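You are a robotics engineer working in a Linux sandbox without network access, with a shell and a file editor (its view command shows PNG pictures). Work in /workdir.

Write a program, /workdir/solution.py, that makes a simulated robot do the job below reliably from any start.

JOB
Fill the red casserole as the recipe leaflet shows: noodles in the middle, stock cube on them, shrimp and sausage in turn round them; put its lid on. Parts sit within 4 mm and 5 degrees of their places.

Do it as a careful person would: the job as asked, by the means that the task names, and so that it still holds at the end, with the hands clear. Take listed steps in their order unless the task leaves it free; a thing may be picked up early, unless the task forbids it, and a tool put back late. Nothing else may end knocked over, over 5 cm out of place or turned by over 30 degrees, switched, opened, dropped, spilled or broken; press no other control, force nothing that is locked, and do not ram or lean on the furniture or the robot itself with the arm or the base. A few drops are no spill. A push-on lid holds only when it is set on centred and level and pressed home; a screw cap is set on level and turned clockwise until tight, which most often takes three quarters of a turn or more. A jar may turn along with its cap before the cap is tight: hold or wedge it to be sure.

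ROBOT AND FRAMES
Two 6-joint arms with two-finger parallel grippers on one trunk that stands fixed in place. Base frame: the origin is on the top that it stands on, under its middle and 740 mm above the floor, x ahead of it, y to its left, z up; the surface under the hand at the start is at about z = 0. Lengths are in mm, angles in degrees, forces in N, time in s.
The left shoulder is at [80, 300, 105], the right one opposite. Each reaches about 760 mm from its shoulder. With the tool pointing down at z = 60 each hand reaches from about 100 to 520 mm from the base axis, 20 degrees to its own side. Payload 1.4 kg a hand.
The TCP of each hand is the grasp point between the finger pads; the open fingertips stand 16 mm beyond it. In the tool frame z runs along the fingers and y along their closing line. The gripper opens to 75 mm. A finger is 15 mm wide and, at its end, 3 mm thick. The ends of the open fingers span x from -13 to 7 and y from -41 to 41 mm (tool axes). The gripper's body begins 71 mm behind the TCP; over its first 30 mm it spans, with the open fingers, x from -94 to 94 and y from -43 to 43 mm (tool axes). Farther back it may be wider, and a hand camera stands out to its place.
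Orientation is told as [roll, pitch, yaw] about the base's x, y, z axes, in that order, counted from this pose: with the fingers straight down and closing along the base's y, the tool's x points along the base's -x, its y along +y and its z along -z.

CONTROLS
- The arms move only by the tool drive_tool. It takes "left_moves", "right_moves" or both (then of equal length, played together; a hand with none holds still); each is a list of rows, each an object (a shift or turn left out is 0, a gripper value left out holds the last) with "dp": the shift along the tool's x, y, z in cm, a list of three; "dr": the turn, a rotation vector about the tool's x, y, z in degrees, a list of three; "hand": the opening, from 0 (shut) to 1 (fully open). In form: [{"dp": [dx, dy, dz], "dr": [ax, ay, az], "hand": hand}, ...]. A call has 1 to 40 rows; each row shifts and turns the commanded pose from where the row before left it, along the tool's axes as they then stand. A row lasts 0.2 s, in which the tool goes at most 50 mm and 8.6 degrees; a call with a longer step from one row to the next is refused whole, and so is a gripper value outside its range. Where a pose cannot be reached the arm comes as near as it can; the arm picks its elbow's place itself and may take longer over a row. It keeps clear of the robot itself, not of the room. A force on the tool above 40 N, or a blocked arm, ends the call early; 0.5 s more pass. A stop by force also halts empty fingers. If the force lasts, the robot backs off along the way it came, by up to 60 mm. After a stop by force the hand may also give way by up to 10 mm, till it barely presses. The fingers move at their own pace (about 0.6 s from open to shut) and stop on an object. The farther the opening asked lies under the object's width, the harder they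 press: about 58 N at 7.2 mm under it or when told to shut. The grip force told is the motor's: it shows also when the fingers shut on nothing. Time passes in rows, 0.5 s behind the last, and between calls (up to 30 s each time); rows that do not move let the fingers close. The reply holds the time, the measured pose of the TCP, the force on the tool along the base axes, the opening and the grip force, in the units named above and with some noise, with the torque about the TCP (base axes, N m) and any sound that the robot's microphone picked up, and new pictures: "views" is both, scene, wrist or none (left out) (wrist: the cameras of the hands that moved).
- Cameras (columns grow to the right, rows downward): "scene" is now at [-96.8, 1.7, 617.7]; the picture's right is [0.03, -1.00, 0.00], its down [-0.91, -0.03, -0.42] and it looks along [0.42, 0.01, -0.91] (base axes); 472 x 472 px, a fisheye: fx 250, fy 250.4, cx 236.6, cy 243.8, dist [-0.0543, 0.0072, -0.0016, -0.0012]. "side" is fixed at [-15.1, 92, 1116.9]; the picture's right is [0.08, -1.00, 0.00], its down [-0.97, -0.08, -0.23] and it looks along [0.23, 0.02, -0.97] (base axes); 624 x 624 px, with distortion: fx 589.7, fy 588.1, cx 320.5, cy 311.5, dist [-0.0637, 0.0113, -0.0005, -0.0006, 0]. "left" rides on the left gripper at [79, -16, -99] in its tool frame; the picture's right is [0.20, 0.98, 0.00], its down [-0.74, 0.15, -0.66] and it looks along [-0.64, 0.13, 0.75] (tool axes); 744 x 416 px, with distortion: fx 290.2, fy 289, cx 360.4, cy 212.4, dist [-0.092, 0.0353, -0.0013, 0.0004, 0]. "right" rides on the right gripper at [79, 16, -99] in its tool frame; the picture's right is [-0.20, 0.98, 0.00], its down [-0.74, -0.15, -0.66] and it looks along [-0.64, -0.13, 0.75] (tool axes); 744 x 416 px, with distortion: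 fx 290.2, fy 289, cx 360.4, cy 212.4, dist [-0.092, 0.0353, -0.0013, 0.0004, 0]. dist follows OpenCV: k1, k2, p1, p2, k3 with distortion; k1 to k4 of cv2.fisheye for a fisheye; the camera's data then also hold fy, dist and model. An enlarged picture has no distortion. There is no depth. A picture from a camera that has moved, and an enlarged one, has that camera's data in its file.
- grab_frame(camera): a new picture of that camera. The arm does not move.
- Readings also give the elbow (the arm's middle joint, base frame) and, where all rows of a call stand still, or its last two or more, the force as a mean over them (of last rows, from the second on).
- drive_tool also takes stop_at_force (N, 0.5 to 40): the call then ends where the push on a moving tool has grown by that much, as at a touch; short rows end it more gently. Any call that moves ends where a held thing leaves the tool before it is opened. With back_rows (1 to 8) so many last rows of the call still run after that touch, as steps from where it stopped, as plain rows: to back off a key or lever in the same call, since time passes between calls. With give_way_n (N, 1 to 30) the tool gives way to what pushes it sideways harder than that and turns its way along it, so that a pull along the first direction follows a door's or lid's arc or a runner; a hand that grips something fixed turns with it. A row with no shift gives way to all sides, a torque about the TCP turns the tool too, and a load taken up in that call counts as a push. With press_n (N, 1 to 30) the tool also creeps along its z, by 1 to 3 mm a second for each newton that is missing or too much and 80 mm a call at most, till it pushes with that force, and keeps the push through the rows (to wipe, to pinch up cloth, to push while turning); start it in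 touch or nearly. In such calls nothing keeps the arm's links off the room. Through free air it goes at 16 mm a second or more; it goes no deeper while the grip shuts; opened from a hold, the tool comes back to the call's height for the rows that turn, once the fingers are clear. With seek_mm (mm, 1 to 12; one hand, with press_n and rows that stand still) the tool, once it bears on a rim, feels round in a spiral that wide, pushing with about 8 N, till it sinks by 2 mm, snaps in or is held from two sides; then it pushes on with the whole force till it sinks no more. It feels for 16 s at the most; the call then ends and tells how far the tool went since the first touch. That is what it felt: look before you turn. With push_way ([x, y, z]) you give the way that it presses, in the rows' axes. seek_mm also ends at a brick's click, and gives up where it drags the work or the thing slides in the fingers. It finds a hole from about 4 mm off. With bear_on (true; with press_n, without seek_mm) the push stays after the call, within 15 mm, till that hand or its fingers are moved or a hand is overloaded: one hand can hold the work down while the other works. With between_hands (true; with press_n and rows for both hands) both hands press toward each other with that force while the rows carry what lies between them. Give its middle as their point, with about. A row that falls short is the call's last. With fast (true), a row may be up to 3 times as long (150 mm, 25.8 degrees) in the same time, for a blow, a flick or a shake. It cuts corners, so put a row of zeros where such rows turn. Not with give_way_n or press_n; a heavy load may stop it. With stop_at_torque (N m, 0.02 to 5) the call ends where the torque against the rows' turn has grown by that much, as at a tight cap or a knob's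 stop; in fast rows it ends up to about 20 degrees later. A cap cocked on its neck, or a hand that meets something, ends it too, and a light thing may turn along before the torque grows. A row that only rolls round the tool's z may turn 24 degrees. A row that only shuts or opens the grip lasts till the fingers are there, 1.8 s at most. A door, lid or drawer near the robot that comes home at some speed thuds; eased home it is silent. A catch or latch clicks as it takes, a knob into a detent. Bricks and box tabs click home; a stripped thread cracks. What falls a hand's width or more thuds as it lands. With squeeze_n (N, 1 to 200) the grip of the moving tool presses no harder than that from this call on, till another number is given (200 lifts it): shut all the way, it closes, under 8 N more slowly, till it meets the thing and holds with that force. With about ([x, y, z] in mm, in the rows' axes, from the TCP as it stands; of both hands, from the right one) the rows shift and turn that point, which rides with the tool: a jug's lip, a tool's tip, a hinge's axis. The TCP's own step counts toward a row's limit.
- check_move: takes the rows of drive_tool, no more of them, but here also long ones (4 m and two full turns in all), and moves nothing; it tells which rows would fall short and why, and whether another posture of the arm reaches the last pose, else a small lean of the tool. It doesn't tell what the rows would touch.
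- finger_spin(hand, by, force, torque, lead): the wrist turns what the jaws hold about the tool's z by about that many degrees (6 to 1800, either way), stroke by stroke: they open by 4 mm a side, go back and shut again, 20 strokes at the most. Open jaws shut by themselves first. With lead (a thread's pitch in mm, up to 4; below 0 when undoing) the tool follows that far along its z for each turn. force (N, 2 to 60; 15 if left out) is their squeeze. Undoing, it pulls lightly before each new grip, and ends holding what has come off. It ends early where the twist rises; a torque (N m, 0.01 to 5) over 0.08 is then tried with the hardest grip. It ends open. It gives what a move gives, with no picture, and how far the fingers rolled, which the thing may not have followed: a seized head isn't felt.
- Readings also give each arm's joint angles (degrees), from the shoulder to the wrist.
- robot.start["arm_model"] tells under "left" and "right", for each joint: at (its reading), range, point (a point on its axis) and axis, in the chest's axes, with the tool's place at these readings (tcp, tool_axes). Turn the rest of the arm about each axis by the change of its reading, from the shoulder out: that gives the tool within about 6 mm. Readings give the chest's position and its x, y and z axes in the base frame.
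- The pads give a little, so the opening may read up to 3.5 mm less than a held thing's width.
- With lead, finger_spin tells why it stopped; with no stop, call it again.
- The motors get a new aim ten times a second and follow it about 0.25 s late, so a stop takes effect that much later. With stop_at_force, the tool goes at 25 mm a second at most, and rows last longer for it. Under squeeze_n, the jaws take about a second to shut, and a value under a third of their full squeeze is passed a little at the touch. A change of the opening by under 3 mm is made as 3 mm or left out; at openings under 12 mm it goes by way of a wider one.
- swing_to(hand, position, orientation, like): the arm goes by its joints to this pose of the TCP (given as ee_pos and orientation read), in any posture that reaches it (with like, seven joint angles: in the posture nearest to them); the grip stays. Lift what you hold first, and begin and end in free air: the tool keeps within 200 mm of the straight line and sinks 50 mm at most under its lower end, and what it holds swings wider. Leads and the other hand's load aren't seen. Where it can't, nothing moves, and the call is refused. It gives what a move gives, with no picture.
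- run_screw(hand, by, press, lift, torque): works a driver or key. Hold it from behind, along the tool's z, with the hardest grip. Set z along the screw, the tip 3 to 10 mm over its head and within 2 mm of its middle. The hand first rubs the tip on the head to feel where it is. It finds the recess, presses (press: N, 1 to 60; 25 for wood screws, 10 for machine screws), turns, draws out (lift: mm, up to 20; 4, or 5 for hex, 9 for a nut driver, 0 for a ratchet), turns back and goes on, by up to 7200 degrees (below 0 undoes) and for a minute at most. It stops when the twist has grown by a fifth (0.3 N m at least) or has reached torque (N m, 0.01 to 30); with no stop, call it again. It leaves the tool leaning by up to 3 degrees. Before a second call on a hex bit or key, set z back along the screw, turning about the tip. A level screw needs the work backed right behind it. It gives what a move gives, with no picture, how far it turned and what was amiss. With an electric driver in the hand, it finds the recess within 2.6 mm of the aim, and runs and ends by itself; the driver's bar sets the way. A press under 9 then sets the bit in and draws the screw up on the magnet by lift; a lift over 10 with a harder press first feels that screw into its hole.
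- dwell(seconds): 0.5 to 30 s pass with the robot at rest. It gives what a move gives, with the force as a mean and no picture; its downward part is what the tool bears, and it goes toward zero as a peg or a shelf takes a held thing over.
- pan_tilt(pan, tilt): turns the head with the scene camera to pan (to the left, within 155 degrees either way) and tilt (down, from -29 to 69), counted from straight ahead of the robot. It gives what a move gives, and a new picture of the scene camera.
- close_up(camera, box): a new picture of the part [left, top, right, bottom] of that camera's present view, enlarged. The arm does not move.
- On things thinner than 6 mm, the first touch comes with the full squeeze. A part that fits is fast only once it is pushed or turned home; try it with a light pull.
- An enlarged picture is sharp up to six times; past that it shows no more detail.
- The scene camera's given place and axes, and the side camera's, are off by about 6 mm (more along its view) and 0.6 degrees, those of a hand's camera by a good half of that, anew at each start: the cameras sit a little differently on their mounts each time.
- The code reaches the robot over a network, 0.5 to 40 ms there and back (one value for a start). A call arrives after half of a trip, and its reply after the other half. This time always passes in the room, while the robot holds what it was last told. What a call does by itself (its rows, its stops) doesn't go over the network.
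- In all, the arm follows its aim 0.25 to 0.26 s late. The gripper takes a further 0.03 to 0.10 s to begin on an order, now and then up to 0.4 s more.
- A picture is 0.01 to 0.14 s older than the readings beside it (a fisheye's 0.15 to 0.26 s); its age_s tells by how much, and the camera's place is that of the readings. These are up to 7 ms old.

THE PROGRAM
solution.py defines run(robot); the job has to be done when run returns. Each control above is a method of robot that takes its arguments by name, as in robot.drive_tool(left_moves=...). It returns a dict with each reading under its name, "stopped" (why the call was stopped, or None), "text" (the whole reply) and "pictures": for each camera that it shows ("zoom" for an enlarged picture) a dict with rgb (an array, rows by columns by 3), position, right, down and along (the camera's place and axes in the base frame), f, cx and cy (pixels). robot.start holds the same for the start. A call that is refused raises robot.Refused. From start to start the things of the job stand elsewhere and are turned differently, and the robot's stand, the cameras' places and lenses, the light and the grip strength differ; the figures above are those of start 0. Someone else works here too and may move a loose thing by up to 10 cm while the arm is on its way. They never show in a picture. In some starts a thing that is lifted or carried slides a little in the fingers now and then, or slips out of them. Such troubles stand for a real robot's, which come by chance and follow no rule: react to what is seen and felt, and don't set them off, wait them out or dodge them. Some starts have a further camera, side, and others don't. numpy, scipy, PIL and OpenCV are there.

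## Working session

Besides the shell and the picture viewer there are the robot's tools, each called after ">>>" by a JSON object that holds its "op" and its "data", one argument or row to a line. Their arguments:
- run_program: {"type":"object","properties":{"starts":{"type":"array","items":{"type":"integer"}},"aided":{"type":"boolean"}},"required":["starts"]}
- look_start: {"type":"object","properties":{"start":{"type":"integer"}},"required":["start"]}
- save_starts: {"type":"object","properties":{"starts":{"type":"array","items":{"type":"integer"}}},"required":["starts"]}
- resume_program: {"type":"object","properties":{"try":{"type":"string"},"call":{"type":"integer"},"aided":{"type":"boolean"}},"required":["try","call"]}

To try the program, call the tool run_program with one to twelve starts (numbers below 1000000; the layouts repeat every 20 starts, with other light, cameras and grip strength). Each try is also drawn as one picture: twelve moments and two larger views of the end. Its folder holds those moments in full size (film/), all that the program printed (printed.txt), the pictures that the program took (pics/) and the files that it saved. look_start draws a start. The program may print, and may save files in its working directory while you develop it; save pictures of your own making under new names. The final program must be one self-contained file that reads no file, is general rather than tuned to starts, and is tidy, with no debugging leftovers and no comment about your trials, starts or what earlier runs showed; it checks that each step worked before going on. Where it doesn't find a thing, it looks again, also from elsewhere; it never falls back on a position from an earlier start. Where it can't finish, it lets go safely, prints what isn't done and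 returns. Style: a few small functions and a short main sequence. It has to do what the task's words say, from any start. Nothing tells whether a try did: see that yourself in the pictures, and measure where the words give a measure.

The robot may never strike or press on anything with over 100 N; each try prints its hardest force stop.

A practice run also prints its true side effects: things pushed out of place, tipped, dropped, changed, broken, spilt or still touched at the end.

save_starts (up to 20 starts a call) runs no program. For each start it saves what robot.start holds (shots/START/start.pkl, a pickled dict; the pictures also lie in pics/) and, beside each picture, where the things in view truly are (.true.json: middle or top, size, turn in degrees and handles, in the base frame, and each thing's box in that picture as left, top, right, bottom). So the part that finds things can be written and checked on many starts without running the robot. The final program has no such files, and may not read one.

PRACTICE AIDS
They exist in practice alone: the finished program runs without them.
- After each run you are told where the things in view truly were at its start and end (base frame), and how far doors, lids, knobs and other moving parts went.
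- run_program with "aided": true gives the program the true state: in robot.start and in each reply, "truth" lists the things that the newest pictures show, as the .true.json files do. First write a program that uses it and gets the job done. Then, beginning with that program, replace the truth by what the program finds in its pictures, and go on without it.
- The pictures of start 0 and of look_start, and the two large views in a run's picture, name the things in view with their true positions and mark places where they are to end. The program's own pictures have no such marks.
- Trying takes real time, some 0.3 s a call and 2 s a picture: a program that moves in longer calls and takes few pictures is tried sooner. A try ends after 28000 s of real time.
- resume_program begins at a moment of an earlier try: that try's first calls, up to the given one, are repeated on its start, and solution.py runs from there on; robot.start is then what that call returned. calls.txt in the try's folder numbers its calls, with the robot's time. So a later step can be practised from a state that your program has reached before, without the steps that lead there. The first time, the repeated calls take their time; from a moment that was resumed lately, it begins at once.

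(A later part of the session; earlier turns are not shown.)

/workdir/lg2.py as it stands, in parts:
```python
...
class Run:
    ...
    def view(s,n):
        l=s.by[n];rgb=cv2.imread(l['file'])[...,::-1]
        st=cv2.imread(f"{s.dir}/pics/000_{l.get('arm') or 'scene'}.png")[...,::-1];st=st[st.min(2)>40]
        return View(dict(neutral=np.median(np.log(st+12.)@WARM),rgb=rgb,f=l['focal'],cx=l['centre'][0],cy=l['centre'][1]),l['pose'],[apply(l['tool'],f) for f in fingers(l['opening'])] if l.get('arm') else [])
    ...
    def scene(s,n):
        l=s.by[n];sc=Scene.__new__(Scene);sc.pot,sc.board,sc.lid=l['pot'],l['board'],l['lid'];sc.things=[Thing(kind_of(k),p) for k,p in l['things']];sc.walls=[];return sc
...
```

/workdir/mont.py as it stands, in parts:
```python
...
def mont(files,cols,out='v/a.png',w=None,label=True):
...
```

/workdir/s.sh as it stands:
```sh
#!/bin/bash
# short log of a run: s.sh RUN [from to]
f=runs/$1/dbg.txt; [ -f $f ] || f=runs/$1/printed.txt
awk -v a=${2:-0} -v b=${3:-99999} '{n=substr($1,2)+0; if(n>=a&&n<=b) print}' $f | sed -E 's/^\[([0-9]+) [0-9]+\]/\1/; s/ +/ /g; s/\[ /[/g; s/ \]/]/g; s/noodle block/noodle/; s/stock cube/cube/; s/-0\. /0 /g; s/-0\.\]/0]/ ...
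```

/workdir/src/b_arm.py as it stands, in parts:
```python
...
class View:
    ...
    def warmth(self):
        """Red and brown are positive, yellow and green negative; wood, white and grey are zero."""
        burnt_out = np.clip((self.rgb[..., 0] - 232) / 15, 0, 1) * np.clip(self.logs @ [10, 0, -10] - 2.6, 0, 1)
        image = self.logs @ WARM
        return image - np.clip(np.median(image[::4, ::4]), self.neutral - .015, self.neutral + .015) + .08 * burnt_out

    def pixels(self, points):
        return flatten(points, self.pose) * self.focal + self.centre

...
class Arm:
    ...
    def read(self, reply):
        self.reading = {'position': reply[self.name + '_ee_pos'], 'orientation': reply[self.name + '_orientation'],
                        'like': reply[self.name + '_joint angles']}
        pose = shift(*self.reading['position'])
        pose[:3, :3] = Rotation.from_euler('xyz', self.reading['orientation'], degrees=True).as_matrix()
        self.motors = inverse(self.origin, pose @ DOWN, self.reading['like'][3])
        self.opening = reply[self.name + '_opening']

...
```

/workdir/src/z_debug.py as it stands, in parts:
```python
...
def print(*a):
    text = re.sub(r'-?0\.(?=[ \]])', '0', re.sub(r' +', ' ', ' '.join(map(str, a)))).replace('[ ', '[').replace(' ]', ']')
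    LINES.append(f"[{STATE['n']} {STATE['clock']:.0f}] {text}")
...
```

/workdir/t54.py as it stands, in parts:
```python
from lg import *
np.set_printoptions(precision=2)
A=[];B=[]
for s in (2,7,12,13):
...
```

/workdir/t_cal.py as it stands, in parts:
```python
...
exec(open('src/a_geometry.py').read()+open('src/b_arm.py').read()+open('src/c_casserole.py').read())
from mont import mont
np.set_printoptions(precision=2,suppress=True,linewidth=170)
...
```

```bash
cd /workdir; cat runs/028_start40/printed.txt | cut -c1-200; W=200 ./s.sh 028_start40
```

```text
cpu 117 again 5 ['[1103 1487] The casserole is filled and its lid is on.']
26 cal left 10 [0.2 0.5] [[5.8, 11.6, -0.6, 0.1, -1.0, -0.0], [1.4, 0.1, -4.8, 0.1, -0.0, -0.1], [-0.2, 0.2, -0.6, -2.0, 0.9, -2.5]]
49 cal right 10 [0.2 0.5] [[13.0, 8.3, -0.1, -0.2, -0.9, 0.0], [-0.1, 1.6, 4.7, 0.4, -0.2, -0.1], [0.8, 0.3, -0.0, -0.5, 2.7, 0.9]]
56 
57 move noodle [375 -62 21] right 5 -> [284 134 17] 0.0
59 size noodle [1.2 -1.2 -0.3] 0.91
65 meas noo tilt 0.0 q 0.83 <-0.5 1.3 1.1 -0 t0>
65 hover [-0.1 -0.3 -0.1 0 0 0] cost 5 tool 12.0
71 grip 43.6 of 46.0 left [-0.1 0 0.4 0.3 0.1 0] <-0.0 1.0 0.5 -0 t0> <-0.0 1.0 0.5 -0 t0>
74 held [-0.6 2.9 -2.2 -0.8 0 1.5] 0.91 43.6 <0.3 0.2 2.1 1 t6>
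74 ring [-0.8 -0.1 0 0 0 0] 49
84 down [0.6 0.1 -0.1 0 -0.2 0] error [0 0 0] <-1.0 0.8 1.0 1 t0> <-1.0 1.8 0.0 1 t0>
87 ring [-0.6 0.5 0.4 0 0.1 0] 92
88 insp no0.8<0.0 0.4 0.4 1 t0>
93 no0.44
94 move noodle [584 -142 12] right 46 -> [405 6 21] 0.0
96 size noodle [0.7 -0.1 -0.2] 0.79
106 meas noo tilt 0.0 q 0.66 <-1.1 -0.7 -1.5 1 t0>
106 hover [0.4 1 1.1 0 0 -0.2] cost 46 tool 28.0
111 BLOCKED Blocked [2.4 1.6 -17.4 0.3]
111 Looking again: the right hand bears on something
119 ring [0 1.1 -0.2 0 0 -0.1] 96
120 insp no0.8<0.2 0.1 0.7 1 t0>
121 no0.51
122 move noodle [586 -142 13] right 67 -> [405 6 21] 0.0
124 size noodle [-1.3 -0.5 -1.1] 0.76
129 meas noo tilt 0.0 q 0.69 <-0.3 -0.5 -1.0 1 t0>
129 hover [0.2 0.2 1 0 0 -0.6] cost 67 tool 47.0
138 grip 44.1 of 64.0 left [-3 -0.1 1.4 -0.4 -0.8 -0.1] <-0.6 -0.6 -0.8 1 t0> <-0.6 1.4 -0.8 -21 t0>
141 held [-5 4.4 2.7 4.7 0.3 -3.1] 0.56 44.1 <-0.5 1.4 0.7 -21 t0>
148 down [0.8 -0.3 -0.1 0 0.1 0] error [0 0 0] <0.3 1.4 0.0 -21 t0> <-0.7 1.4 0.0 -22 t0>
153 no0.51
154 move noodle [405 8 21] left 14 -> [285 193 17] 0.0
156 size noodle [-0.2 0.5 -0.3] 0.9
163 meas noo tilt 0.0 q 0.64 <0.1 -0.8 1.8 -0 t0>
163 hover [0.5 -0.5 -0.5 0 0 0] cost 13 tool 12.0
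171 grip 43.2 of 46.0 left [0.4 0 -0.3 0.1 0.2 0] <0.4 -1.6 0.7 -0 t0> <0.4 -1.6 0.7 -0 t0>
174 held [0.1 5.6 -2.4 -1 -2.1 -0.3] 0.83 43.2 <2.7 1.1 1.1 0 t0>
174 ring [0.4 1.3 -0.5 0.1 -0.1 0] 52
181 down [-0.4 -0.3 0.1 -0.7 0.4 -0.1] error [0 0 0] <1.0 1.3 0.0 0 t1> <1.0 1.3 0.0 0 t0>
184 ring [-0.7 -0.9 -0.3 -0.2 0.1 0.2] 102
186 insp no0.8<0.4 -0.4 0.2 0 t0>
191 no0.40 no3.39
191 push left [-23 0] 13.6 11.48 4.0 <0.4 13.2 0.2 0 t0>
212 pushed <0.4 0.2 0.2 0 t0>
215 ring [-0.7 -0.8 -0.5 -0.2 0.2 0.2] 106
217 insp no0.8<-0.4 -0.3 0.4 0 t0>
222 no0.43 no0.36
223 move shrimp [167 -18 17] left 31 -> [208 131 12] 0.0
225 size shrimp [1.1 -0.3 0.1] 0.91
230 meas shr tilt 0.0 q 0.88 <0.3 0.6 -1.2 1 t0>
230 hover [0.4 -0.2 0 0 0 -0.8] cost 30 tool 0.0
237 BLOCKED Blocked [-0.4 1.1 -1.7 0]
238 grip 38.7 of 41.3 left [-0.4 1.4 -1.9 0.1 -0.1 0] <0.5 0.8 -0.7 1 t0> <0.5 -0.2 -0.7 1 t1>
241 held [1.3 -0.7 -1.2 3.1 -1.5 -0.8] 0.89 38.7 <-0.4 1.4 0.3 2 t1>
241 ring [0.1 0.5 -0.1 0 0 0.1] 81
255 down [0.2 1.1 0.3 0.7 -0.4 0] error [0 0 0] <-2.7 3.1 0.5 2 t1> <-2.7 3.1 -0.5 2 t0>
258 ring [-0.5 -1.1 -0.3 -0.2 0.2 0.1] 103
261 insp sh0.9<0.8 -0.1 -0.6 1 t0>
266 no0.34 no0.33 sh1.18
267 move shrimp [205 134 13] left 42 -> [208 131 12] 0.0
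269 size shrimp [2.1 0.2 -0.1] 0.92
275 meas shr tilt 0.0 q 0.92 <-1.3 -0.3 0.3 -1 t0>
275 hover [-0.2 0.4 -0.2 0 0 -0.1] cost 27 tool 0.0
282 BLOCKED Blocked [-0.9 0.8 -2.4 -0.1]
283 grip 38.7 of 41.3 left [-1.1 -1.4 -2.7 0 0.1 -0.1] <-1.0 -0.2 -0.3 -1 t0> <-1.0 -0.2 -0.3 -1 t1>
286 held [1.3 -0.7 -1 2.7 -1.4 -2.3] 0.89 38.7 <0.4 0.0 0.8 -1 t1>
286 ring [-0.9 -0.3 -0.3 -0.1 0.1 0] 80
293 down [-0.6 -0.3 -0.4 0.5 -0.2 -0.1] error [1.7 0.1 1.7] <2.3 0.1 -0.5 1 t1> <2.3 0.1 -0.5 1 t0>
296 ring [-0.5 -0.9 -0.4 -0.2 0.2 0.1] 105
299 insp sh0.9<1.4 -0.8 -0.6 1 t0>
304 no0.79 no0.69 sh0.31
305 move shrimp [135 -87 17] right 32 -> [312 81 12] 0.0
308 size shrimp [-0.4 -1.4 0.1] 0.89
313 meas shr tilt 0.0 q 0.83 <0.1 -0.1 -1.0 1 t0>
313 hover [0.4 -0.2 -0.1 0 0 -0.5] cost 30 tool 0.0
318 grip 38.2 of 41.3 left [2.1 -0.9 0.3 -0.1 1.4 0.3] <-0.0 -0.3 -0.6 1 t0> <-1.0 -0.3 -0.6 1 t0>
321 held [0 0.5 -0.9 0.5 -1.5 1.1] 0.87 38.2 <-0.3 -1.8 0.4 0 t9>
321 ring [0 -0.1 0.1 0 -0.1 0.3] 84
328 down [0.1 -0.4 -0.5 0.4 -0.2 -0.1] error [0 0 0] <-0.1 -0.7 0.5 1 t1> <-1.1 -0.7 -0.5 1 t0>
331 ring [-0.1 0.6 0.3 0 0 0] 93
335 insp sh0.9<-0.4 0.6 -0.6 1 t0>
340 no1.19 no0.54 sh0.48 sh0.36
340 push left [-12 45] 2.0 0.23 5.0 <2.2 0.9 0.9 -0 t0>
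351 pushed <0.2 0.9 0.9 1 t0>
354 ring [-0.4 -0.8 -0.6 -0.2 0.2 0.1] 101
358 insp sh0.9<-0.1 -0.1 -0.6 1 t0>
363 no0.69 no0.51 sh0.30 sh0.29
364 move shrimp [224 -16 17] left 33 -> [258 234 12] 0.0
366 size shrimp [1 0 0.1] 0.9
372 meas shr tilt 0.0 q 0.84 <-0.7 0.0 1.1 2 t0>
372 hover [-0.6 0.8 -0.7 0 0 -2.1] cost 41 tool 0.0
379 BLOCKED Blocked [-1.6 0.6 -2.4 0.2]
380 grip 38.7 of 41.3 left [-1.4 -1 -2.5 0.2 -0.1 0.2] <-0.1 0.3 -0.1 2 t0> <-0.1 0.3 -0.1 2 t0>
383 held [0.7 -0.5 -0.8 1.5 -1 -1.4] 0.91 38.7 <-0.4 -0.0 0.8 2 t0>
383 ring [0.2 0.6 -0.2 0 0 0] 90
389 down [0.4 -0.2 0.2 0.5 0.7 -0.1] error [0 0 0] <-1.9 0.7 0.5 2 t1> <-1.9 0.7 -0.5 2 t0>
392 ring [-1.2 0.3 -0.6 -0.1 0.2 0.1] 104
397 insp sh0.8<1.0 -0.6 -0.5 -0 t0>
402 no0.66 no0.48 sh0.31 sh0.31 sh0.80
403 move shrimp [255 235 12] left 65 -> [258 234 12] 0.0
405 size shrimp [1.4 -0.6 0] 0.92
411 meas shr tilt 0.0 q 0.91 <-0.4 0.1 -1.6 -0 t0>
411 hover [0.3 -0.5 0.4 0 0 -0.3] cost 44 tool 0.0
416 BLOCKED Blocked [1.8 -1.2 -7.4 0]
416 Looking again: the left hand bears on something
424 ring [0.2 1 -0.1 0 0.1 0] 101
429 insp sh0.9<-0.3 0.5 -0.9 -0 t0>
430 no1.15 no0.43 sh0.48 sh0.39 sh0.49
430 push left [-23 0] 1.7 0.18 5.0 <0.4 2.2 1.3 1 t0>
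448 pushed <0.4 2.2 1.3 1 t0>
451 ring [-0.7 -0.9 -0.7 -0.2 0.2 0.1] 103
456 insp sh0.8<1.1 -0.5 -0.8 -0 t0>
461 no0.70 no0.46 sh0.30 sh0.35 sh0.82
462 move shrimp [229 -90 17] left 77 -> [225 -39 16] 0.0
464 size shrimp [0 -0.7 0.1] 0.93
471 meas shr tilt 0.0 q 0.8 <-0.3 -1.0 -0.3 -1 t0>
471 hover [0.4 -0.1 -0.4 0 0 0.1] cost 76 tool 12.0
477 grip 39.5 of 42.7 left [-0.5 0 -1.1 0 0.3 0] <-0.3 -1.2 -0.4 -1 t0> <-0.3 -1.2 -0.4 -1 t1>
480 held [-0.5 -0.6 -1.1 -0.1 -1.4 1.2] 0.48 38.0 <2.0 -1.0 -1.1 -1 t1>
486 down [0.3 0.4 0.3 -0.2 -0.1 0.1] error [0 0 0] <1.2 -0.3 -0.5 -1 t1> <1.2 -1.3 -0.5 -1 t0>
491 no0.70 no0.46 sh0.30 sh0.35 sh0.82
492 move shrimp [225 -39 17] left 48 -> [361 185 12] 0.0
495 size shrimp [1.5 0 0] 0.92
501 meas shr tilt 0.0 q 0.51 <0.5 -0.7 -0.9 -1 t0>
501 hover [0.4 0.3 0.3 0 0 0.7] cost 47 tool 41.0
511 grip 38.1 of 41.8 left [-1.2 -0.4 -0.2 -0.4 0.1 -0.4] <0.4 -0.6 -0.9 -1 t0> <0.4 0.4 -0.9 -0 t0>
514 held [-0.6 0.2 -1.9 -0.4 -1.2 -0.8] 0.73 38.1 <1.3 0.6 -0.2 -0 t1>
514 ring [1.5 1.1 0.2 0 0 0.4] 47
525 down [1.1 0.7 0.5 -0.3 0 -0.1] error [0 0 0] <0.7 -0.1 -0.5 -1 t0> <0.7 0.9 -0.5 -3 t0>
528 ring [-0.8 -1.3 -0.9 -0.2 0.2 0.2] 105
534 insp sh0.9<0.8 -1.0 -0.6 -2 t0>
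539 no0.63 no0.45 sh0.31 sh0.33 sh0.75 sh0.48
540 move sausage [226 -166 23] right 11 -> [255 87 19] 0.0
542 size sausage [-0.8 -1 0] 0.98
548 meas sau tilt 0.0 q 0.0 <-55.8 48.7 -1.2 0 t0>
548 Looking again: the sausage is not where it was
557 ring [0 0.6 0 0 0 0] 96
563 insp sh0.8<-0.0 0.2 -0.6 -0 t0>
564 no1.12 no0.42 sh0.50 sh0.39 sh0.47 sh0.59
564 push left [-23 0] 1.6 0.17 5.0 <0.4 2.2 1.8 1 t0>
583 pushed <0.4 1.2 1.8 1 t0>
586 ring [-0.4 -1.2 -0.4 -0.2 0.1 0.1] 104
592 insp sh0.9<1.0 -1.0 -0.7 -1 t0>
597 no0.38 no0.17 sh0.34 sh0.32 sh0.78 sh0.47
598 move sausage [287 -89 23] right 10 -> [255 87 19] 0.0
600 size sausage [0.1 -0.4 0] 0.98
605 meas sau tilt 0.0 q 0.87 <-0.8 0.2 0.1 0 t0>
605 hover [0 0.2 0 0 0 -5.7] cost 10 tool 0.0
610 grip 32.4 of 33.4 left [-0.2 0.3 1.2 0.5 0.1 -0.1] <-0.8 0.2 0.0 0 t0> <-0.8 1.2 0.0 0 t0>
613 held [1 2.2 0.2 0.1 0.3 0] 0.97 32.4 <-0.3 2.3 1.2 0 t6>
613 ring [0.2 0 0.1 0 -0.2 0.2] 87
620 down [-0.8 -0.2 -0.3 -0.1 0.4 0.2] error [0 0 0] <0.3 2.0 1.0 0 t0> <0.3 2.0 0.0 0 t0>
623 ring [-0.4 0.5 0.4 0 0.1 0] 93
630 insp sa1.0<-0.3 -0.1 -0.0 0 t0>
635 no0.83 no0.28 sh0.52 sh0.39 sh0.51 sh0.60 sa0.56
636 move sausage [169 -118 23] left 11 -> [355 128 19] 0.0
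638 size sausage [1.4 0.1 0] 0.99
643 meas sau tilt 0.0 q 0.32 <-1.0 -0.2 2.6 0 t0>
643 Looking again: the sausage is not where it was
651 ring [0 0.7 -0.1 0 0 -0.1] 100
658 insp sa1.0<-0.2 -0.3 -0.0 0 t0>
659 no0.88 no0.35 sh0.48 sh0.37 sh0.57 sh0.55 sa0.58
660 move sausage [325 -161 23] right 11 -> [355 128 19] 0.0
662 size sausage [-0.6 1.4 0] 0.98
668 meas sau tilt 0.0 q 0.67 <-0.6 0.5 0.3 0 t0>
668 hover [-0.1 0.2 -0.3 0 0 5.3] cost 11 tool 41.0
672 grip 32.0 of 33.4 left [1.6 -0.7 1.6 -0.7 -0.1 0.2] <-0.6 0.7 0.2 0 t0> <0.4 0.7 0.2 0 t1>
675 held [-0.8 -1 -2.1 -2.5 1.9 0] 0.95 32.0 <-3.0 1.5 1.4 0 t2>
675 ring [-1.3 0.1 0.5 0 0 0] 45
682 down [-0.3 0.5 -0.4 -0.1 0.3 -0.1] error [0 0 0] <-3.0 2.3 0.0 0 t0> <-3.0 1.3 0.0 0 t0>
685 ring [-0.4 0.7 0.3 0 0.1 0.1] 93
693 insp sa0.8<-0.3 0.5 0.0 0 t0>
698 no0.81 no0.34 sh0.46 sh0.40 sh0.39 sh0.59 sa0.57 sa0.71
699 move sausage [170 -118 23] right 14 -> [314 229 19] 0.0
701 size sausage [-1.4 -1.4 0] 0.99
706 meas sau tilt 0.0 q 0.73 <0.2 0.5 1.0 0 t0>
706 hover [-0.5 0.4 -0.8 0 0 6.3] cost 14 tool 34.0
710 grip 32.4 of 33.4 left [1.3 1.1 0.6 0.7 0.3 -0.9] <0.7 0.4 0.7 0 t0> <1.7 2.4 0.7 0 t2>
713 held [-0.6 1.4 -1.4 1.2 0.4 0] 0 32.4 <0.3 2.4 2.9 0 t1>
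713 ring [2.4 -1.3 -0.8 0 0 0.3] 49
724 down [0.3 -0.7 -0.9 0.2 0.1 -0.2] error [0 0 0] <0.7 3.0 0.0 0 t1> <0.7 3.0 0.0 0 t0>
727 ring [0.1 0.7 0.2 0 0 0] 93
736 insp sa0.9<-0.0 0.1 -0.0 0 t0>
741 no0.87 no0.38 sh0.46 sh0.33 sh0.51 sh0.54 sa0.60 sa0.73 sa0.75
742 move sausage [315 231 19] left 14 -> [314 229 19] 0.0
745 size sausage [0.9 0.7 0] 0.98
750 meas sau tilt 0.0 q 0.98 <-1.0 -0.6 1.0 0 t0>
750 hover [-0.4 0 -0.3 0 0 6] cost 13 tool 0.0
756 grip 32.8 of 33.4 left [0.5 0 0.4 0.5 0.5 0] <-1.0 -1.0 0.3 0 t0> <-2.0 -1.0 0.3 0 t0>
759 held [-0.2 0.3 0.2 0.1 0.1 0] 0.73 32.8 <0.9 -2.1 0.2 0 t1>
759 ring [-0.2 -0.9 0 -0.2 0.2 0.2] 96
766 down [-0.2 -0.7 -0.2 -0.6 0.2 0] error [1 1.1 -0.1] <-0.3 0.0 0.0 0 t1> <-0.3 0.0 0.0 0 t0>
769 ring [-0.6 -1 -0.4 -0.2 0.2 0.2] 101
778 insp sa0.8<0.3 0.6 0.0 0 t0>
783 no0.73 no0.24 sh0.32 sh0.33 sh0.80 sh0.45 sa0.43 sa0.97 sa0.21
784 move sausage [352 130 19] left 13 -> [355 128 19] 0.0
786 size sausage [1.3 -0.3 0.1] 0.98
791 meas sau tilt 0.0 q 0.56 <-0.6 0.4 2.6 0 t0>
791 hover [-1 -0.3 -2.2 0 0 -1.9] cost 12 tool 41.0
795 grip 32.0 of 33.4 left [0.7 -1.1 0.6 0 0.6 0.2] <0.4 0.3 2.1 0 t0> <0.4 0.3 2.1 0 t1>
798 held [-0.2 -0.4 -0.9 -1.4 0.6 0] 0.98 32.0 <1.7 0.7 2.8 0 t1>
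798 ring [1.1 0.5 -0.1 0 0 0] 43
807 STOP None ["row 1 (row 1: the arm can't take that pose from this posture; short by 0.0 mm and 3.0 degrees)"] [-36.1 -3.5 137.4 7.9 -15.5 -15.1] [-36.7 -2.5 136.9 9.5 -14.3 -14.5]
808 Looking again: the left arm was stopped: it fell short
822 ring [0 1.1 -0.1 0 0 -0.1] 102
831 insp sa0.8<-1.0 -0.4 0.0 0 t0>
832 no0.84 no0.40 sh0.47 sh0.38 sh0.48 sh0.66 sa0.54 sa0.13 sa0.53
833 move sausage [102 -155 17] left 29 -> [330 -84 27] 64.0
836 size sausage [0.5 1.7 0] 0.94
855 meas sau L tilt 0.0 q 0.77 <-0.4 -0.9 3.6 90 t90>
855 hover [-1.1 -0.5 -0.5 0 0 -1.7] cost 52 tool 12.0
861 grip 36.3 of 36.8 left [-0.5 -1 0.4 -0.3 0.1 -0.2] <0.3 -0.2 0.9 90 t90> <0.3 -0.2 0.9 90 t90>
864 held [-2.1 0.7 -0.5 -0.1 -0.6 -0.5] 0.98 36.3 <-0.8 2.4 -0.4 -62 t154>
870 down [0.5 0.1 0.2 -0.4 0.2 0.7] error [0 0 0] <-0.9 3.5 -0.3 -62 t154> <-6.9 9.5 -4.3 -65 t180>
875 no0.84 no0.40 sh0.47 sh0.38 sh0.48 sh0.66 sa0.54 sa0.13 sa0.53
876 move sausage [324 -74 23] left 12 -> [214 187 19] 0.0
879 size sausage [0.2 -0.2 0.1] 0.98
884 meas sau tilt 0.0 q 0.93 <-0.7 0.1 1.3 0 t180>
884 hover [-0.6 -0.3 -0.4 0 0 -6.9] cost 12 tool 0.0
888 grip 31.9 of 33.4 left [1.5 -0.3 2.9 -0.5 0.5 0.3] <-0.4 0.6 0.3 0 t180> <-0.4 0.6 0.3 0 t179>
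891 held [-2.2 -0.2 -1.3 0 0 0] 0.62 32.6 <-2.4 1.1 0.2 0 t179>
891 ring [-0.2 1.1 0 0.1 0.1 0.1] 88
899 down [-0.2 -0.3 0.8 0.4 1 0] error [0 0 0] <-3.0 0.7 1.0 0 t178> <-3.0 0.7 0.0 0 t180>
902 ring [-0.5 -1.1 -0.4 -0.2 0.2 0.2] 105
912 insp sa0.9<-0.0 0.1 0.1 0 t180>
917 no0.72 no0.27 sh0.32 sh0.36 sh0.80 sh0.46 sa0.44 sa0.19 sa0.42 sa0.76
918 move sausage [211 188 19] left 17 -> [214 187 19] 0.0
920 size sausage [-0.1 1.2 0.1] 0.99
925 meas sau tilt 0.0 q 0.98 <0.0 -0.9 -0.5 0 t180>
925 hover [0.3 0 0.1 0 0 0] cost 15 tool 8.0
929 grip 31.9 of 33.4 left [-0.8 0.1 1.1 0.1 0 0.2] <-0.2 -1.0 -0.2 0 t180> <-2.2 1.0 0.8 0 t172>
932 held [-0.5 0.1 -0.1 0 0.3 0] 0.68 31.9 <0.4 -0.3 0.7 0 t172>
932 ring [-1.2 -0.3 -0.1 -0.1 0.2 0] 84
939 down [0.3 -0.3 0.2 0.1 0 0] error [0.2 1.1 0] <-1.0 1.7 1.0 0 t172> <0.0 3.7 0.0 0 t180>
942 ring [-0.6 -1 -0.4 -0.2 0.1 0.2] 100
952 insp sa0.9<-0.6 0.6 0.1 0 t180>
957 no0.67 no0.27 sh0.34 sh0.36 sh0.80 sh0.45 sa0.44 sa0.20 sa0.43 sa0.78
958 move sausage [214 190 19] left 16 -> [214 187 19] 0.0
960 size sausage [0.2 1.4 0] 0.99
965 meas sau tilt 0.0 q 0.55 <-0.7 -0.6 -0.7 0 t180>
965 hover [0.3 -0.1 0.3 0 0 1] cost 13 tool 0.0
971 grip 32.1 of 33.4 left [0 -0.2 0.6 -0.2 0.9 -0.2] <-1.0 -0.6 -0.2 0 t180> <-1.0 0.4 -0.2 0 t180>
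974 held [-0.3 0.2 -0.1 0.1 0.1 0] 0.64 32.1 <1.8 0.2 -0.3 0 t180>
974 ring [-0.7 -0.3 -0.4 -0.1 0.2 0.1] 87
980 down [0.7 -0.3 -0.2 0 -0.2 0.1] error [0.5 1.2 0.1] <1.0 2.7 0.0 0 t180> <1.0 2.7 0.0 0 t180>
983 ring [-0.6 -1.1 -0.5 -0.2 0.2 0.1] 104
993 insp sa0.8<-0.5 0.7 0.1 0 t180>
998 no0.44 no0.36 sh0.33 sh0.35 sh0.78 sh0.50 sa0.44 sa0.20 sa0.43 sa0.63
999 move cube [379 -198 10] right 29 -> [225 -24 22] 64.0
1001 size cube [-0.3 -0.1 0.1] 0.94
1006 meas sto L tilt 0.0 q 0.91 <-1.2 1.2 0.7 -90 t90>
1006 hover [0 0.3 -0.1 0 0 -0.2] cost 28 tool 12.0
1012 grip 20.7 of 21.0 left [-0.5 0.8 0.6 0.4 -0.2 0.3] <-1.2 1.1 0.5 -90 t90> <-1.2 1.1 0.5 -90 t90>
1015 held [2.6 0 -0.1 0.1 -2.1 0.3] 0.84 20.7 <-0.2 1.2 2.7 90 t26>
1024 down [-0.7 -0.1 -0.2 -0.2 0.5 0.3] error [0 0 0] <-0.8 0.7 2.1 90 t26> <-4.8 -2.3 -2.9 90 t0>
1029 no0.44 no0.36 sh0.33 sh0.35 sh0.78 sh0.50 sa0.44 sa0.20 sa0.43 sa0.63
1030 move cube [219 -26 18] left 7 -> [285 158 38] 0.0
1032 size cube [0.7 -0.2 0.1] 0.96
1037 meas sto tilt 0.0 q 0.84 <-0.4 0.0 1.4 0 t0>
1037 hover [-0.3 -0.8 -0.3 -0.1 0 -0.4] cost 7 tool 0.0
1041 grip 20.7 of 21.0 left [1 -0.7 2 -0.5 0.5 -0.1] <-0.1 0.3 0.7 0 t0> <-0.1 0.3 0.7 0 t0>
1044 held [2 0 -2.9 0.1 -2.2 -0.5] 0.91 20.7 <-1.2 0.3 1.1 -0 t0>
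1044 ring [0.2 0.9 -0.4 0 0 0] 63
1050 down [0.9 0.1 0.1 0.2 0.6 0] error [0 0 0] <-1.0 1.0 0.5 0 t1> <-1.0 1.0 0.5 0 t0>
1053 ring [-0.6 -0.9 -0.5 -0.2 0.2 0.2] 104
1064 insp st0.9<0.0 -0.5 0.7 1 t0>
1069 no0.49 no0.37 sh0.32 sh0.37 sh0.83 sh0.48 sa0.43 sa0.21 sa0.42 sa0.61 st0.46
1069 lid None
1074 move lid [260 412 52] left 5 -> [285 158 110] 0.0
1076 size lid [2.2 4.1 0] 0.98
1081 meas lid tilt 0.0 q 0.61 <-1.2 -1.2 -0.4 0 t0>
1081 hover [0 -0.2 0.2 0 0 2.8] cost 4 tool 12.0
1086 grip 35.4 of 34.0 left [0 -0.7 1.2 0.2 1.2 0.1] <-1.4 -1.3 -0.2 0 t0> <-1.4 -0.3 -0.2 0 t0>
1089 held [-5.5 -0.9 4.4 -0.3 1.4 0.5] 0.75 35.4 <-0.1 -0.3 -0.6 0 t1>
1089 ring [-0.3 0.3 -0.1 0 0 0.3] 57
1096 BLOCKED Blocked [0.6 0.2 -2 -0.2]
1098 down [-0.4 -0.5 2 0 0 0.2] error [0 0 0] <-1.0 0.0 1.5 0 t0> <-1.0 0.0 1.5 0 t0>
1103 lid (array([-1.2, 1.4, 0.1]), np.float64(0.805194746337108))
1103 The casserole is filled and its lid is on.
```

```bash
cd /workdir && for s in 42 43 46 49 53; do echo == $s; grep -h "Looking again\|STOP\|While" runs/028_start$s/dbg.txt | sed -E 's/^\[([0-9]+) [0-9]+\]/\1/' | cut -c1-150; done
```

```text
== 42
120 Looking again: the right hand bears on something
637 Looking again: the right hand bears on something
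821 Looking again: no stock cube is to be seen
876 Looking again: no stock cube is to be seen
931 Looking again: no stock cube is to be seen
986 Looking again: no stock cube is to be seen
1041 Looking again: no stock cube is to be seen
1096 Looking again: no stock cube is to be seen
1151 Looking again: no stock cube is to be seen
1206 Looking again: no stock cube is to be seen
1261 Looking again: no stock cube is to be seen
1316 Looking again: no stock cube is to be seen
1371 Looking again: no stock cube is to be seen
1426 Looking again: no stock cube is to be seen
1481 Looking again: no stock cube is to be seen
1536 Looking again: no stock cube is to be seen
1591 Looking again: no stock cube is to be seen
1627 Looking again: the stock cube is not where it was
1682 Looking again: no stock cube is to be seen
1737 Looking again: no stock cube is to be seen
1792 Looking again: no stock cube is to be seen
1847 Looking again: no stock cube is to be seen
1902 Looking again: no stock cube is to be seen
1957 Looking again: no stock cube is to be seen
2012 Looking again: no stock cube is to be seen
== 43
467 STOP stopped in row 34 (right hand): the held thing left the tool; the commanded pose is now the measured one [] [50.3 -20.3 120.7 76.7 -22.1 -86.
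468 Looking again: the right arm was stopped: stopped in row 34 (right hand): the held thing left the tool; the commanded pose is now the measured one
517 Looking again: the fingers have no room beside the shrimp
539 Looking again: the shrimp is not where it was
781 Looking again: the sausage is not where it was
804 Looking again: the sausage is not where it was
832 Looking again: the left hand bears on something
853 Looking again: the sausage is not where it was
896 Looking again: the sausage is not where it was
917 Looking again: the sausage is not where it was
942 Looking again: the sausage is not where it was
967 Looking again: the sausage is not where it was
1009 STOP stopped in row 16 (left hand): the held thing left the tool; the commanded pose is now the measured one [] [-63.3 55.7 29.9 53.7 44. 41.] [-
1010 Looking again: the left arm was stopped: stopped in row 16 (left hand): the held thing left the tool; the commanded pose is now the measured one
== 46
844 Looking again: the lid is not where it was
856 Looking again: the lid is not where it was
868 Looking again: the lid is not where it was
880 Looking again: the lid is not where it was
892 Looking again: the lid is not where it was
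904 Looking again: the lid is not where it was
916 Looking again: the lid is not where it was
928 Looking again: the lid is not where it was
== 49
236 STOP None ["row 1 (row 1: the arm can't take that pose from this posture; short by 0.0 mm and 4.0 degrees)"] [-16.6 4.5 125.6 51.2 -1.6 -22.9] [-1
237 Looking again: the left arm was stopped: it fell short
282 STOP None ["row 1 (row 1: the arm can't take that pose from this posture; short by 0.0 mm and 4.0 degrees)"] [-64.9 23.3 103.6 53.6 -0.9 -63.2] [-
283 Looking again: the left arm was stopped: it fell short
383 Looking again: no shrimp is to be seen
418 STOP None ["row 1 (row 1: the arm can't take that pose from this posture; short by 0.0 mm and 4.0 degrees)"] [-44.9 23.3 101.7 56.4 1.9 -43.4] [-4
419 Looking again: the left arm was stopped: it fell short
485 Looking again: the sausage is not where it was
631 Looking again: the sausage is not where it was
762 Looking again: the left hand bears on something
793 Looking again: the left hand bears on something
825 Looking again: the stock cube is not where it was
855 Looking again: the right hand bears on something
== 53
107 Looking again: the left hand bears on something
368 Looking again: the left hand bears on something
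407 Looking again: the left hand bears on something
448 Looking again: the left hand bears on something
518 Looking again: the left hand bears on something
857 Looking again: the shrimp sits too badly in the fingers
940 Looking again: the left hand bears on something
984 Looking again: the left hand bears on something
1028 Looking again: the left hand bears on something
1073 Looking again: the left hand bears on something
1150 Looking again: the left hand bears on something
1410 Looking again: the stock cube is not where it was
1450 Looking again: the stock cube is not where it was
1493 Looking again: the stock cube is not where it was
1555 Looking again: the stock cube is not where it was
1610 Looking again: the stock cube is not where it was
1653 Looking again: the stock cube is not where it was
1709 Looking again: no stock cube is to be seen
1746 Looking again: the stock cube is out of reach
1802 Looking again: the stock cube is not where it was
1858 Looking again: no stock cube is to be seen
1921 Looking again: the stock cube is not where it was
1977 Looking again: no stock cube is to be seen
2017 Looking again: the stock cube is not where it was
2074 Looking again: no stock cube is to be seen
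```

```bash
cd /workdir && ./s.sh 028_start42 735 880; echo; ./s.sh 028_start42 1590 1640; echo; ./s.sh 028_start46 795 860; echo; ./s.sh 028_start53 1365 1500
```

```text
737 size cube [-0.6 -0.4 0] 0.98
742 meas sto tilt 0.0 q 0.91 <-0.8 0.1 1.1 1 t0>
742 hover [1.9 0.2 -2 0 0 -0.3] cost 9 tool 28.0
747 grip 20.2 of 21.0 left [-0.2 0.1 -0.4 0 0.1 -0.2] <-2.5 1.0 2.5 1 t0> <-2.5 -0.0 2.5 -0 t0>
750 held [-0.9 -1.1 -1.2 1.4 0.4 -0.6] 0.87 20.2 <1.5 -6.1 1.4 -0 t3>
750 ring [-1.6 -1.2 -0.1 -0.1 0 0.1] 52
764 down [0.6 0.1 -2.4 0.6 -0.1 0] error [0 0 0] <1.9 -5.0 -0.5 0 t0> <1.9 -5.0 0.5 0 t0>
767 ring [-0.1 0.6 0.4 -0.1 -0.1 0.3] 89
769 ring [-0.5 -0.8 -0.8 -0.1 -0.1 0.4] 69
779 insp sa1.0<0.1 -0.1 -0.0 0 t0>
790 no0.77 no0.08 sh0.35 sh0.61 sh0.34 sh0.49 sa0.27 sa0.23 sa0.54 sa0.74
821 Looking again: no cube is to be seen
834 ring [-1.1 0.6 0.1 0.1 0.2 0.2] 108
844 insp sa0.8<0.2 -0.5 0.0 0 t0>
845 no0.69 no0.11 sh0.31 sh0.51 sh0.35 sh0.41 sa0.13 sa0.33 sa0.54 sa0.65
876 Looking again: no cube is to be seen

1591 Looking again: no cube is to be seen
1604 ring [-1 0.6 0.1 0.1 0.2 0.2] 104
1614 insp sa0.8<0.0 -0.1 0.8 0 t0>
1615 no0.65 no0.20 sh0.36 sh0.51 sh0.39 sh0.43 sa0.15 sa0.30 sa0.57 sa0.74
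1625 move cube [218 221 10] left 18 -> [383 144 38] 0.0
1627 size cube [0 0 0] 0.0
1627 Looking again: the cube is not where it was
1640 ring [-0.9 0.5 0.2 0.1 0.2 0.2] 105

799 meas sto tilt 0.0 q 0.93 <1.2 0.7 -0.9 0 t0>
799 hover [0 0.4 1.4 0 0 -0.2] cost 8 tool 12.0
809 grip 20.5 of 21.0 left [-1.7 1 -4.6 0.2 -0.3 0.1] <1.2 0.7 -0.9 0 t0> <1.2 0.7 -0.9 0 t0>
812 held [-0.8 -7.5 0 1.9 0 0.1] 0.57 20.5 <0.7 1.1 -0.4 0 t0>
812 ring [-0.2 -0.3 0.6 0 0 0] 53
818 down [0.2 0.4 -0.1 -0.4 0.4 0.3] error [0 0 0] <1.0 2.0 -0.5 0 t1> <1.0 2.0 0.5 0 t0>
821 ring [-0.1 0 0 0.1 0 0.4] 93
832 insp st0.9<-0.8 0.7 0.7 -0 t0>
837 no0.53 no0.62 sh0.38 sh0.51 sh0.27 sh0.55 sa0.62 sa0.71 sa0.11 sa0.27 st0.54
837 lid None
842 move lid [258 614 52] left 6 -> [375 -49 110] 0.0
844 size lid [5.2 10.1 0] 0.32
844 Looking again: the lid is not where it was
848 lid None
854 move lid [258 614 52] left 6 -> [375 -49 110] 0.0
856 size lid [6.1 9.5 0] 0.29
856 Looking again: the lid is not where it was
860 lid None

1367 ring [1 0.6 0.8 -0.1 -0.1 0.3] 87
1369 ring [-0.8 0.9 1.3 0 -0.1 0.5] 72
1379 insp sa1.0<-0.1 -0.3 -0.1 0 t0>
1390 no0.34 no0.22 sh0.10 sh0.40 sh0.75 sa0.15 sa0.10 sa0.53 sh0.92 sa0.74
1408 move cube [207 496 10] left 31 -> [240 20 22] 64.0
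1410 size cube [0 0 0] 0.0
1410 Looking again: the cube is not where it was
1423 ring [-0.1 -0.6 0.5 0 0.1 0.2] 98
1433 insp sa0.9<-0.7 -0.1 -0.0 0 t0>
1434 no0.33 no0.10 sh0.26 sh0.48 sh0.24 sa0.16 sa0.39 sa0.48 sh0.62 sa0.58
1448 move cube [207 503 10] left 31 -> [240 20 22] 64.0
1450 size cube [0 0 0] 0.0
1450 Looking again: the cube is not where it was
1464 ring [-0.5 -0.8 0.3 0 0.2 0.2] 100
1474 insp sa0.9<-0.7 -0.1 -0.0 0 t0>
1475 no0.34 no0.10 sh0.32 sh0.48 sh0.22 sa0.16 sa0.41 sa0.46 sh0.62 sa0.57
1491 move cube [259 356 10] left 10 -> [330 200 38] 0.0
1493 size cube [0 0 0] 0.0
1493 Looking again: the cube is not where it was
```

```bash
cd /workdir && cat mont.py; cat lg2.py; ls runs/028_start42/pics | sed -n '1,5p'; ls runs/028_start42/pics | wc -l; ls runs/028_start42/pics | grep -E "^0?7(6[5-9]|7)" | head
```

```text
import cv2, numpy as np, sys, glob
def mont(files,cols,out='v/a.png',w=None,label=True):
    ims=[]
    for f in files:
        im=cv2.imread(f) if isinstance(f,str) else f
        if w: im=cv2.resize(im,(w,int(im.shape[0]*w/im.shape[1])),interpolation=cv2.INTER_AREA if w<im.shape[1] else cv2.INTER_CUBIC)
        if label and isinstance(f,str): cv2.putText(im,f.split('/')[-1][:-4],(5,16),0,.55,(255,0,255),2)
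        ims.append(im)
    H=max(i.shape[0] for i in ims);W=max(i.shape[1] for i in ims)
    rows=(len(ims)+cols-1)//cols
    M=np.zeros((H*rows,W*cols,3),np.uint8)
    for k,i in enumerate(ims): M[k//cols*H:k//cols*H+i.shape[0],k%cols*W:k%cols*W+i.shape[1]]=i
    cv2.imwrite(out,M)
if __name__=='__main__':
    mont(sys.argv[3:],int(sys.argv[1]),w=int(sys.argv[2]) or None)
from lg import *
KN['casserole lid']=KNOB
def kind_of(kd):
    k={k.name:k for k in (NOODLES,SHRIMP,SAUSAGE,CUBE,KNOB,HOLED_ROUND,PEPPER)}[kd[0]]
    return POSTURES[k][1] if kd[1] else k
class Run:
    def __init__(s,name):
        s.dir=f'/workdir/runs/{name}';s.log=pickle.load(open(s.dir+'/log.pkl','rb'));s.by={l['n']:l for l in s.log}
        for l,f in zip(s.log,sorted(glob.glob(s.dir+'/pics/*_zoom.png'),key=lambda f:int(f.split('/')[-1].split('_')[0]))): l['file']=f
        s.pot0=[l['pot'] for l in s.log if l['pot'] is not None][0]
        T=[t for l in s.log for t in (l['truth'] or []) if t['name']=='red casserole']
        if T: P=shift(*T[0]['centre'][:2])@turn('z',T[0]['yaw']);P=min(P@turn('z',[0,180]),key=lambda p:difference(p,s.pot0)[1]);s.T=shift(*(s.pot0-P)[:3,3])   # truth -> program frame (shift only)
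        if T: s.Tr=s.pot0@inv(P)
    def view(s,n):
        l=s.by[n];rgb=cv2.imread(l['file'])[...,::-1]
        st=cv2.imread(f"{s.dir}/pics/000_{l.get('arm') or 'scene'}.png")[...,::-1];st=st[st.min(2)>40]
        return View(dict(neutral=np.median(np.log(st+12.)@WARM),rgb=rgb,f=l['focal'],cx=l['centre'][0],cy=l['centre'][1]),l['pose'],[apply(l['tool'],f) for f in fingers(l['opening'])] if l.get('arm') else [])
    def truth(s,n,rot=True):
        return [(KN[t['name']],(s.Tr if rot else s.T)@shift(*t['centre'])@turn('z',t['yaw']),t['tilt']) for t in s.by[n]['truth'] if t['name'] in KN]
    def scene(s,n):
        l=s.by[n];sc=Scene.__new__(Scene);sc.pot,sc.board,sc.lid=l['pot'],l['board'],l['lid'];sc.things=[Thing(kind_of(k),p) for k,p in l['things']];sc.walls=[];return sc
def rebuild(R):
    sc=Scene.__new__(Scene);l=R.log[3];sc.pot=R.pot0;wide=R.view(R.log[2]['n']);sc.things=[]
    sc.find_board_and_lid(wide);sc.walls,sc.depth=find_leaflets(wide,sc.pot,sc.board);return sc,wide
000_left.json
000_left.png
000_right.json
000_right.png
000_scene.json
2116
765_zoom.json
765_zoom.png
774_zoom.json
774_zoom.png
775_zoom.json
775_zoom.png
776_zoom.json
776_zoom.png
777_zoom.json
777_zoom.png
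```

```bash
cd /workdir && cat lg.py; cat > t60.py <<'EOF'
from lg2 import *
from mont import mont
ims=[]
for name,n in (('028_start42',767),('028_start53',1367),('028_start46',821)):
    R=Run(name);v=R.view(n);sc=R.scene(n)
    c=v.pixels(sc.pot[None,:3,3]+[0,0,38])[0].astype(int);h=110
    crop=lambda im:cv2.resize(im[c[1]-h:c[1]+h,c[0]-h:c[0]+h],(400,400))
    ims+= [crop(v.rgb[...,::-1].astype(np.uint8)),crop(cv2.cvtColor(np.clip(v.warmth*400+128,0,255).astype(np.uint8),cv2.COLOR_GRAY2BGR))]
    print(v.warmth[c[1]-6:c[1]+7:3,c[0]-30:c[0]+31:5].round(2), v.neutral, v.rgb[c[1],c[0]],v.rgb[c[1]+40,c[0]+40])
mont(ims,2)
EOF
python3 - <<'EOF'
import re
s=open('/workdir/t60.py').read().replace("from mont","np.set_printoptions(precision=2)\nfrom mont");open('/workdir/t60.py','w').write(s)
EOF
python3 t60.py
```

```text
import pickle,sys,time,glob
for f in('a_geometry','b_arm','c_casserole','d_things','e_sight','f_plan','g_scene','h_moves','i_main'): exec(compile(open(f'/workdir/src/{f}.py').read(),f'src/{f}.py','exec'))
np.set_printoptions(precision=1,suppress=True,linewidth=170)
KN={'boiled shrimp':SHRIMP,'smoked sausage chunk':SAUSAGE,'half noodle block':NOODLES,'stock cube':CUBE}
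KK={k.name:k for k in KN.values()}
def load(*runs):
    out=[]
    for r in runs:
        for i,l in enumerate(pickle.load(open(f'/workdir/runs/{r}/log.pkl','rb'))['log']):
            l['id']=f"{r[:3]}.{r.split('start')[1]}:{i}";d=l['v']
            l['view']=View(dict(rgb=d['rgb'],f=d['focal'],cx=d['centre'][0],cy=d['centre'][1]),d['pose'],[apply(l['tool'],f) for f in fingers(l['opening'])] if l.get('tool') is not None else [])
            if l.get('kind'):
                T=[t for t in l['truth'] if t['name'] in KN and KN[t['name']].name==l['kind']]
                if T:
                    t=min(T,key=lambda t:norm(t['centre']-l['at']));l['P']=shift(*t['centre'])@turn('z',t['yaw']);l['tilt']=t['tilt']
            out.append(l)
    return out
def sheet(ims,cols,w,h,name='v/a.png'):
    rows=[]
    for r in range(0,len(ims),cols):
        row=[]
        for n,im in ims[r:r+cols]:
            im=np.nan_to_num(im).clip(0,255).astype(np.uint8)
            if im.ndim==2: im=np.dstack([im]*3)
            k=min(w/im.shape[1],h/im.shape[0]);t=np.zeros((h,w,3),np.uint8);m=cv2.resize(im,None,fx=k,fy=k,interpolation=cv2.INTER_AREA)[:h,:w];t[:m.shape[0],:m.shape[1]]=m
            cv2.putText(t,n,(3,12),0,.42,(0,0,255),1);row.append(t)
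        while len(row)<cols: row.append(np.zeros((h,w,3),np.uint8))
        rows.append(np.hstack(row))
    cv2.imwrite(name,np.vstack(rows)[...,::-1])
def draw(v,kind,P,pad=None,im=None,marks=True):
    if im is None: im=(v.rgb*np.where(v.clear,1,.6)[...,None]).astype(np.uint8)
    p,a,o=outline(kind,inv(P)@v.pose);px=v.pixels(apply(P,p))
    for x in px: cv2.circle(im,tuple(np.round(x*8).astype(int)),8,(0,0,255),-1,cv2.LINE_AA,3)
    if marks:
        m,n=sight_outline(v,tone(v,kind),kind,P,2.5)
        for x in m[2][:,:2]*v.focal+v.centre: cv2.circle(im,tuple(np.round(x*8).astype(int)),7,(0,255,0),-1,cv2.LINE_AA,3)
    if pad:
        lo=np.clip(px.min(0)-pad,0,None).astype(int);hi=(px.max(0)+pad).astype(int);im=im[lo[1]:hi[1],lo[0]:hi[0]]
    return im
[[-0.18 -0.18 -0.16 -0.17 -0.07  0.08  0.14  0.08 -0.09 -0.14 -0.15 -0.14 -0.13]
 [-0.17 -0.18 -0.15 -0.15  0.01  0.09  0.11  0.08  0.01 -0.12 -0.15 -0.12 -0.13]
 [-0.18 -0.17 -0.16 -0.12  0.07  0.07  0.1   0.07  0.07 -0.03 -0.15 -0.13 -0.14]
 [-0.17 -0.16 -0.14 -0.01  0.11  0.1   0.11  0.1   0.11  0.07 -0.12 -0.15 -0.16]
 [-0.14 -0.16 -0.1   0.11  0.12  0.13  0.11  0.12  0.13  0.11 -0.07 -0.15 -0.15]] 0.008370139834875223 [107.  69.  45.] [139. 139. 143.]
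[[-0.1  -0.18 -0.14  0.04  0.1   0.1   0.12  0.11  0.12 -0.02 -0.14 -0.16 -0.14]
 [-0.19 -0.16 -0.08  0.11  0.13  0.11  0.1   0.12  0.11  0.08 -0.07 -0.13 -0.11]
 [-0.16 -0.17 -0.02  0.11  0.11  0.11  0.1   0.12  0.1   0.12 -0.05 -0.11 -0.2 ]
 [-0.16 -0.15 -0.05  0.09  0.12  0.09  0.08  0.09  0.1   0.1  -0.12 -0.09 -0.17]
 [-0.16 -0.15 -0.09  0.06  0.11  0.08  0.05  0.09  0.07 -0.03 -0.15 -0.15 -0.14]] -0.027766478096178604 [169. 113.  69.] [187. 185. 172.]
[[-0.17 -0.13 -0.07 -0.12  0.05  0.07  0.11  0.13  0.14  0.12  0.13 -0.13 -0.18]
 [-0.18 -0.17 -0.14 -0.1   0.09  0.07  0.1   0.12  0.13  0.13  0.1  -0.15 -0.2 ]
 [-0.19 -0.17 -0.16 -0.08  0.11  0.11  0.09  0.13  0.14  0.13  0.05 -0.19 -0.18]
 [-0.17 -0.16 -0.17 -0.03  0.1   0.12  0.1   0.13  0.14  0.13 -0.04 -0.18 -0.18]
 [-0.16 -0.16 -0.16 -0.01  0.12  0.13  0.09  0.12  0.12  0.12 -0.1  -0.19 -0.19]] -0.019081182735726232 [119.  82.  54.] [144. 135.  94.]
```

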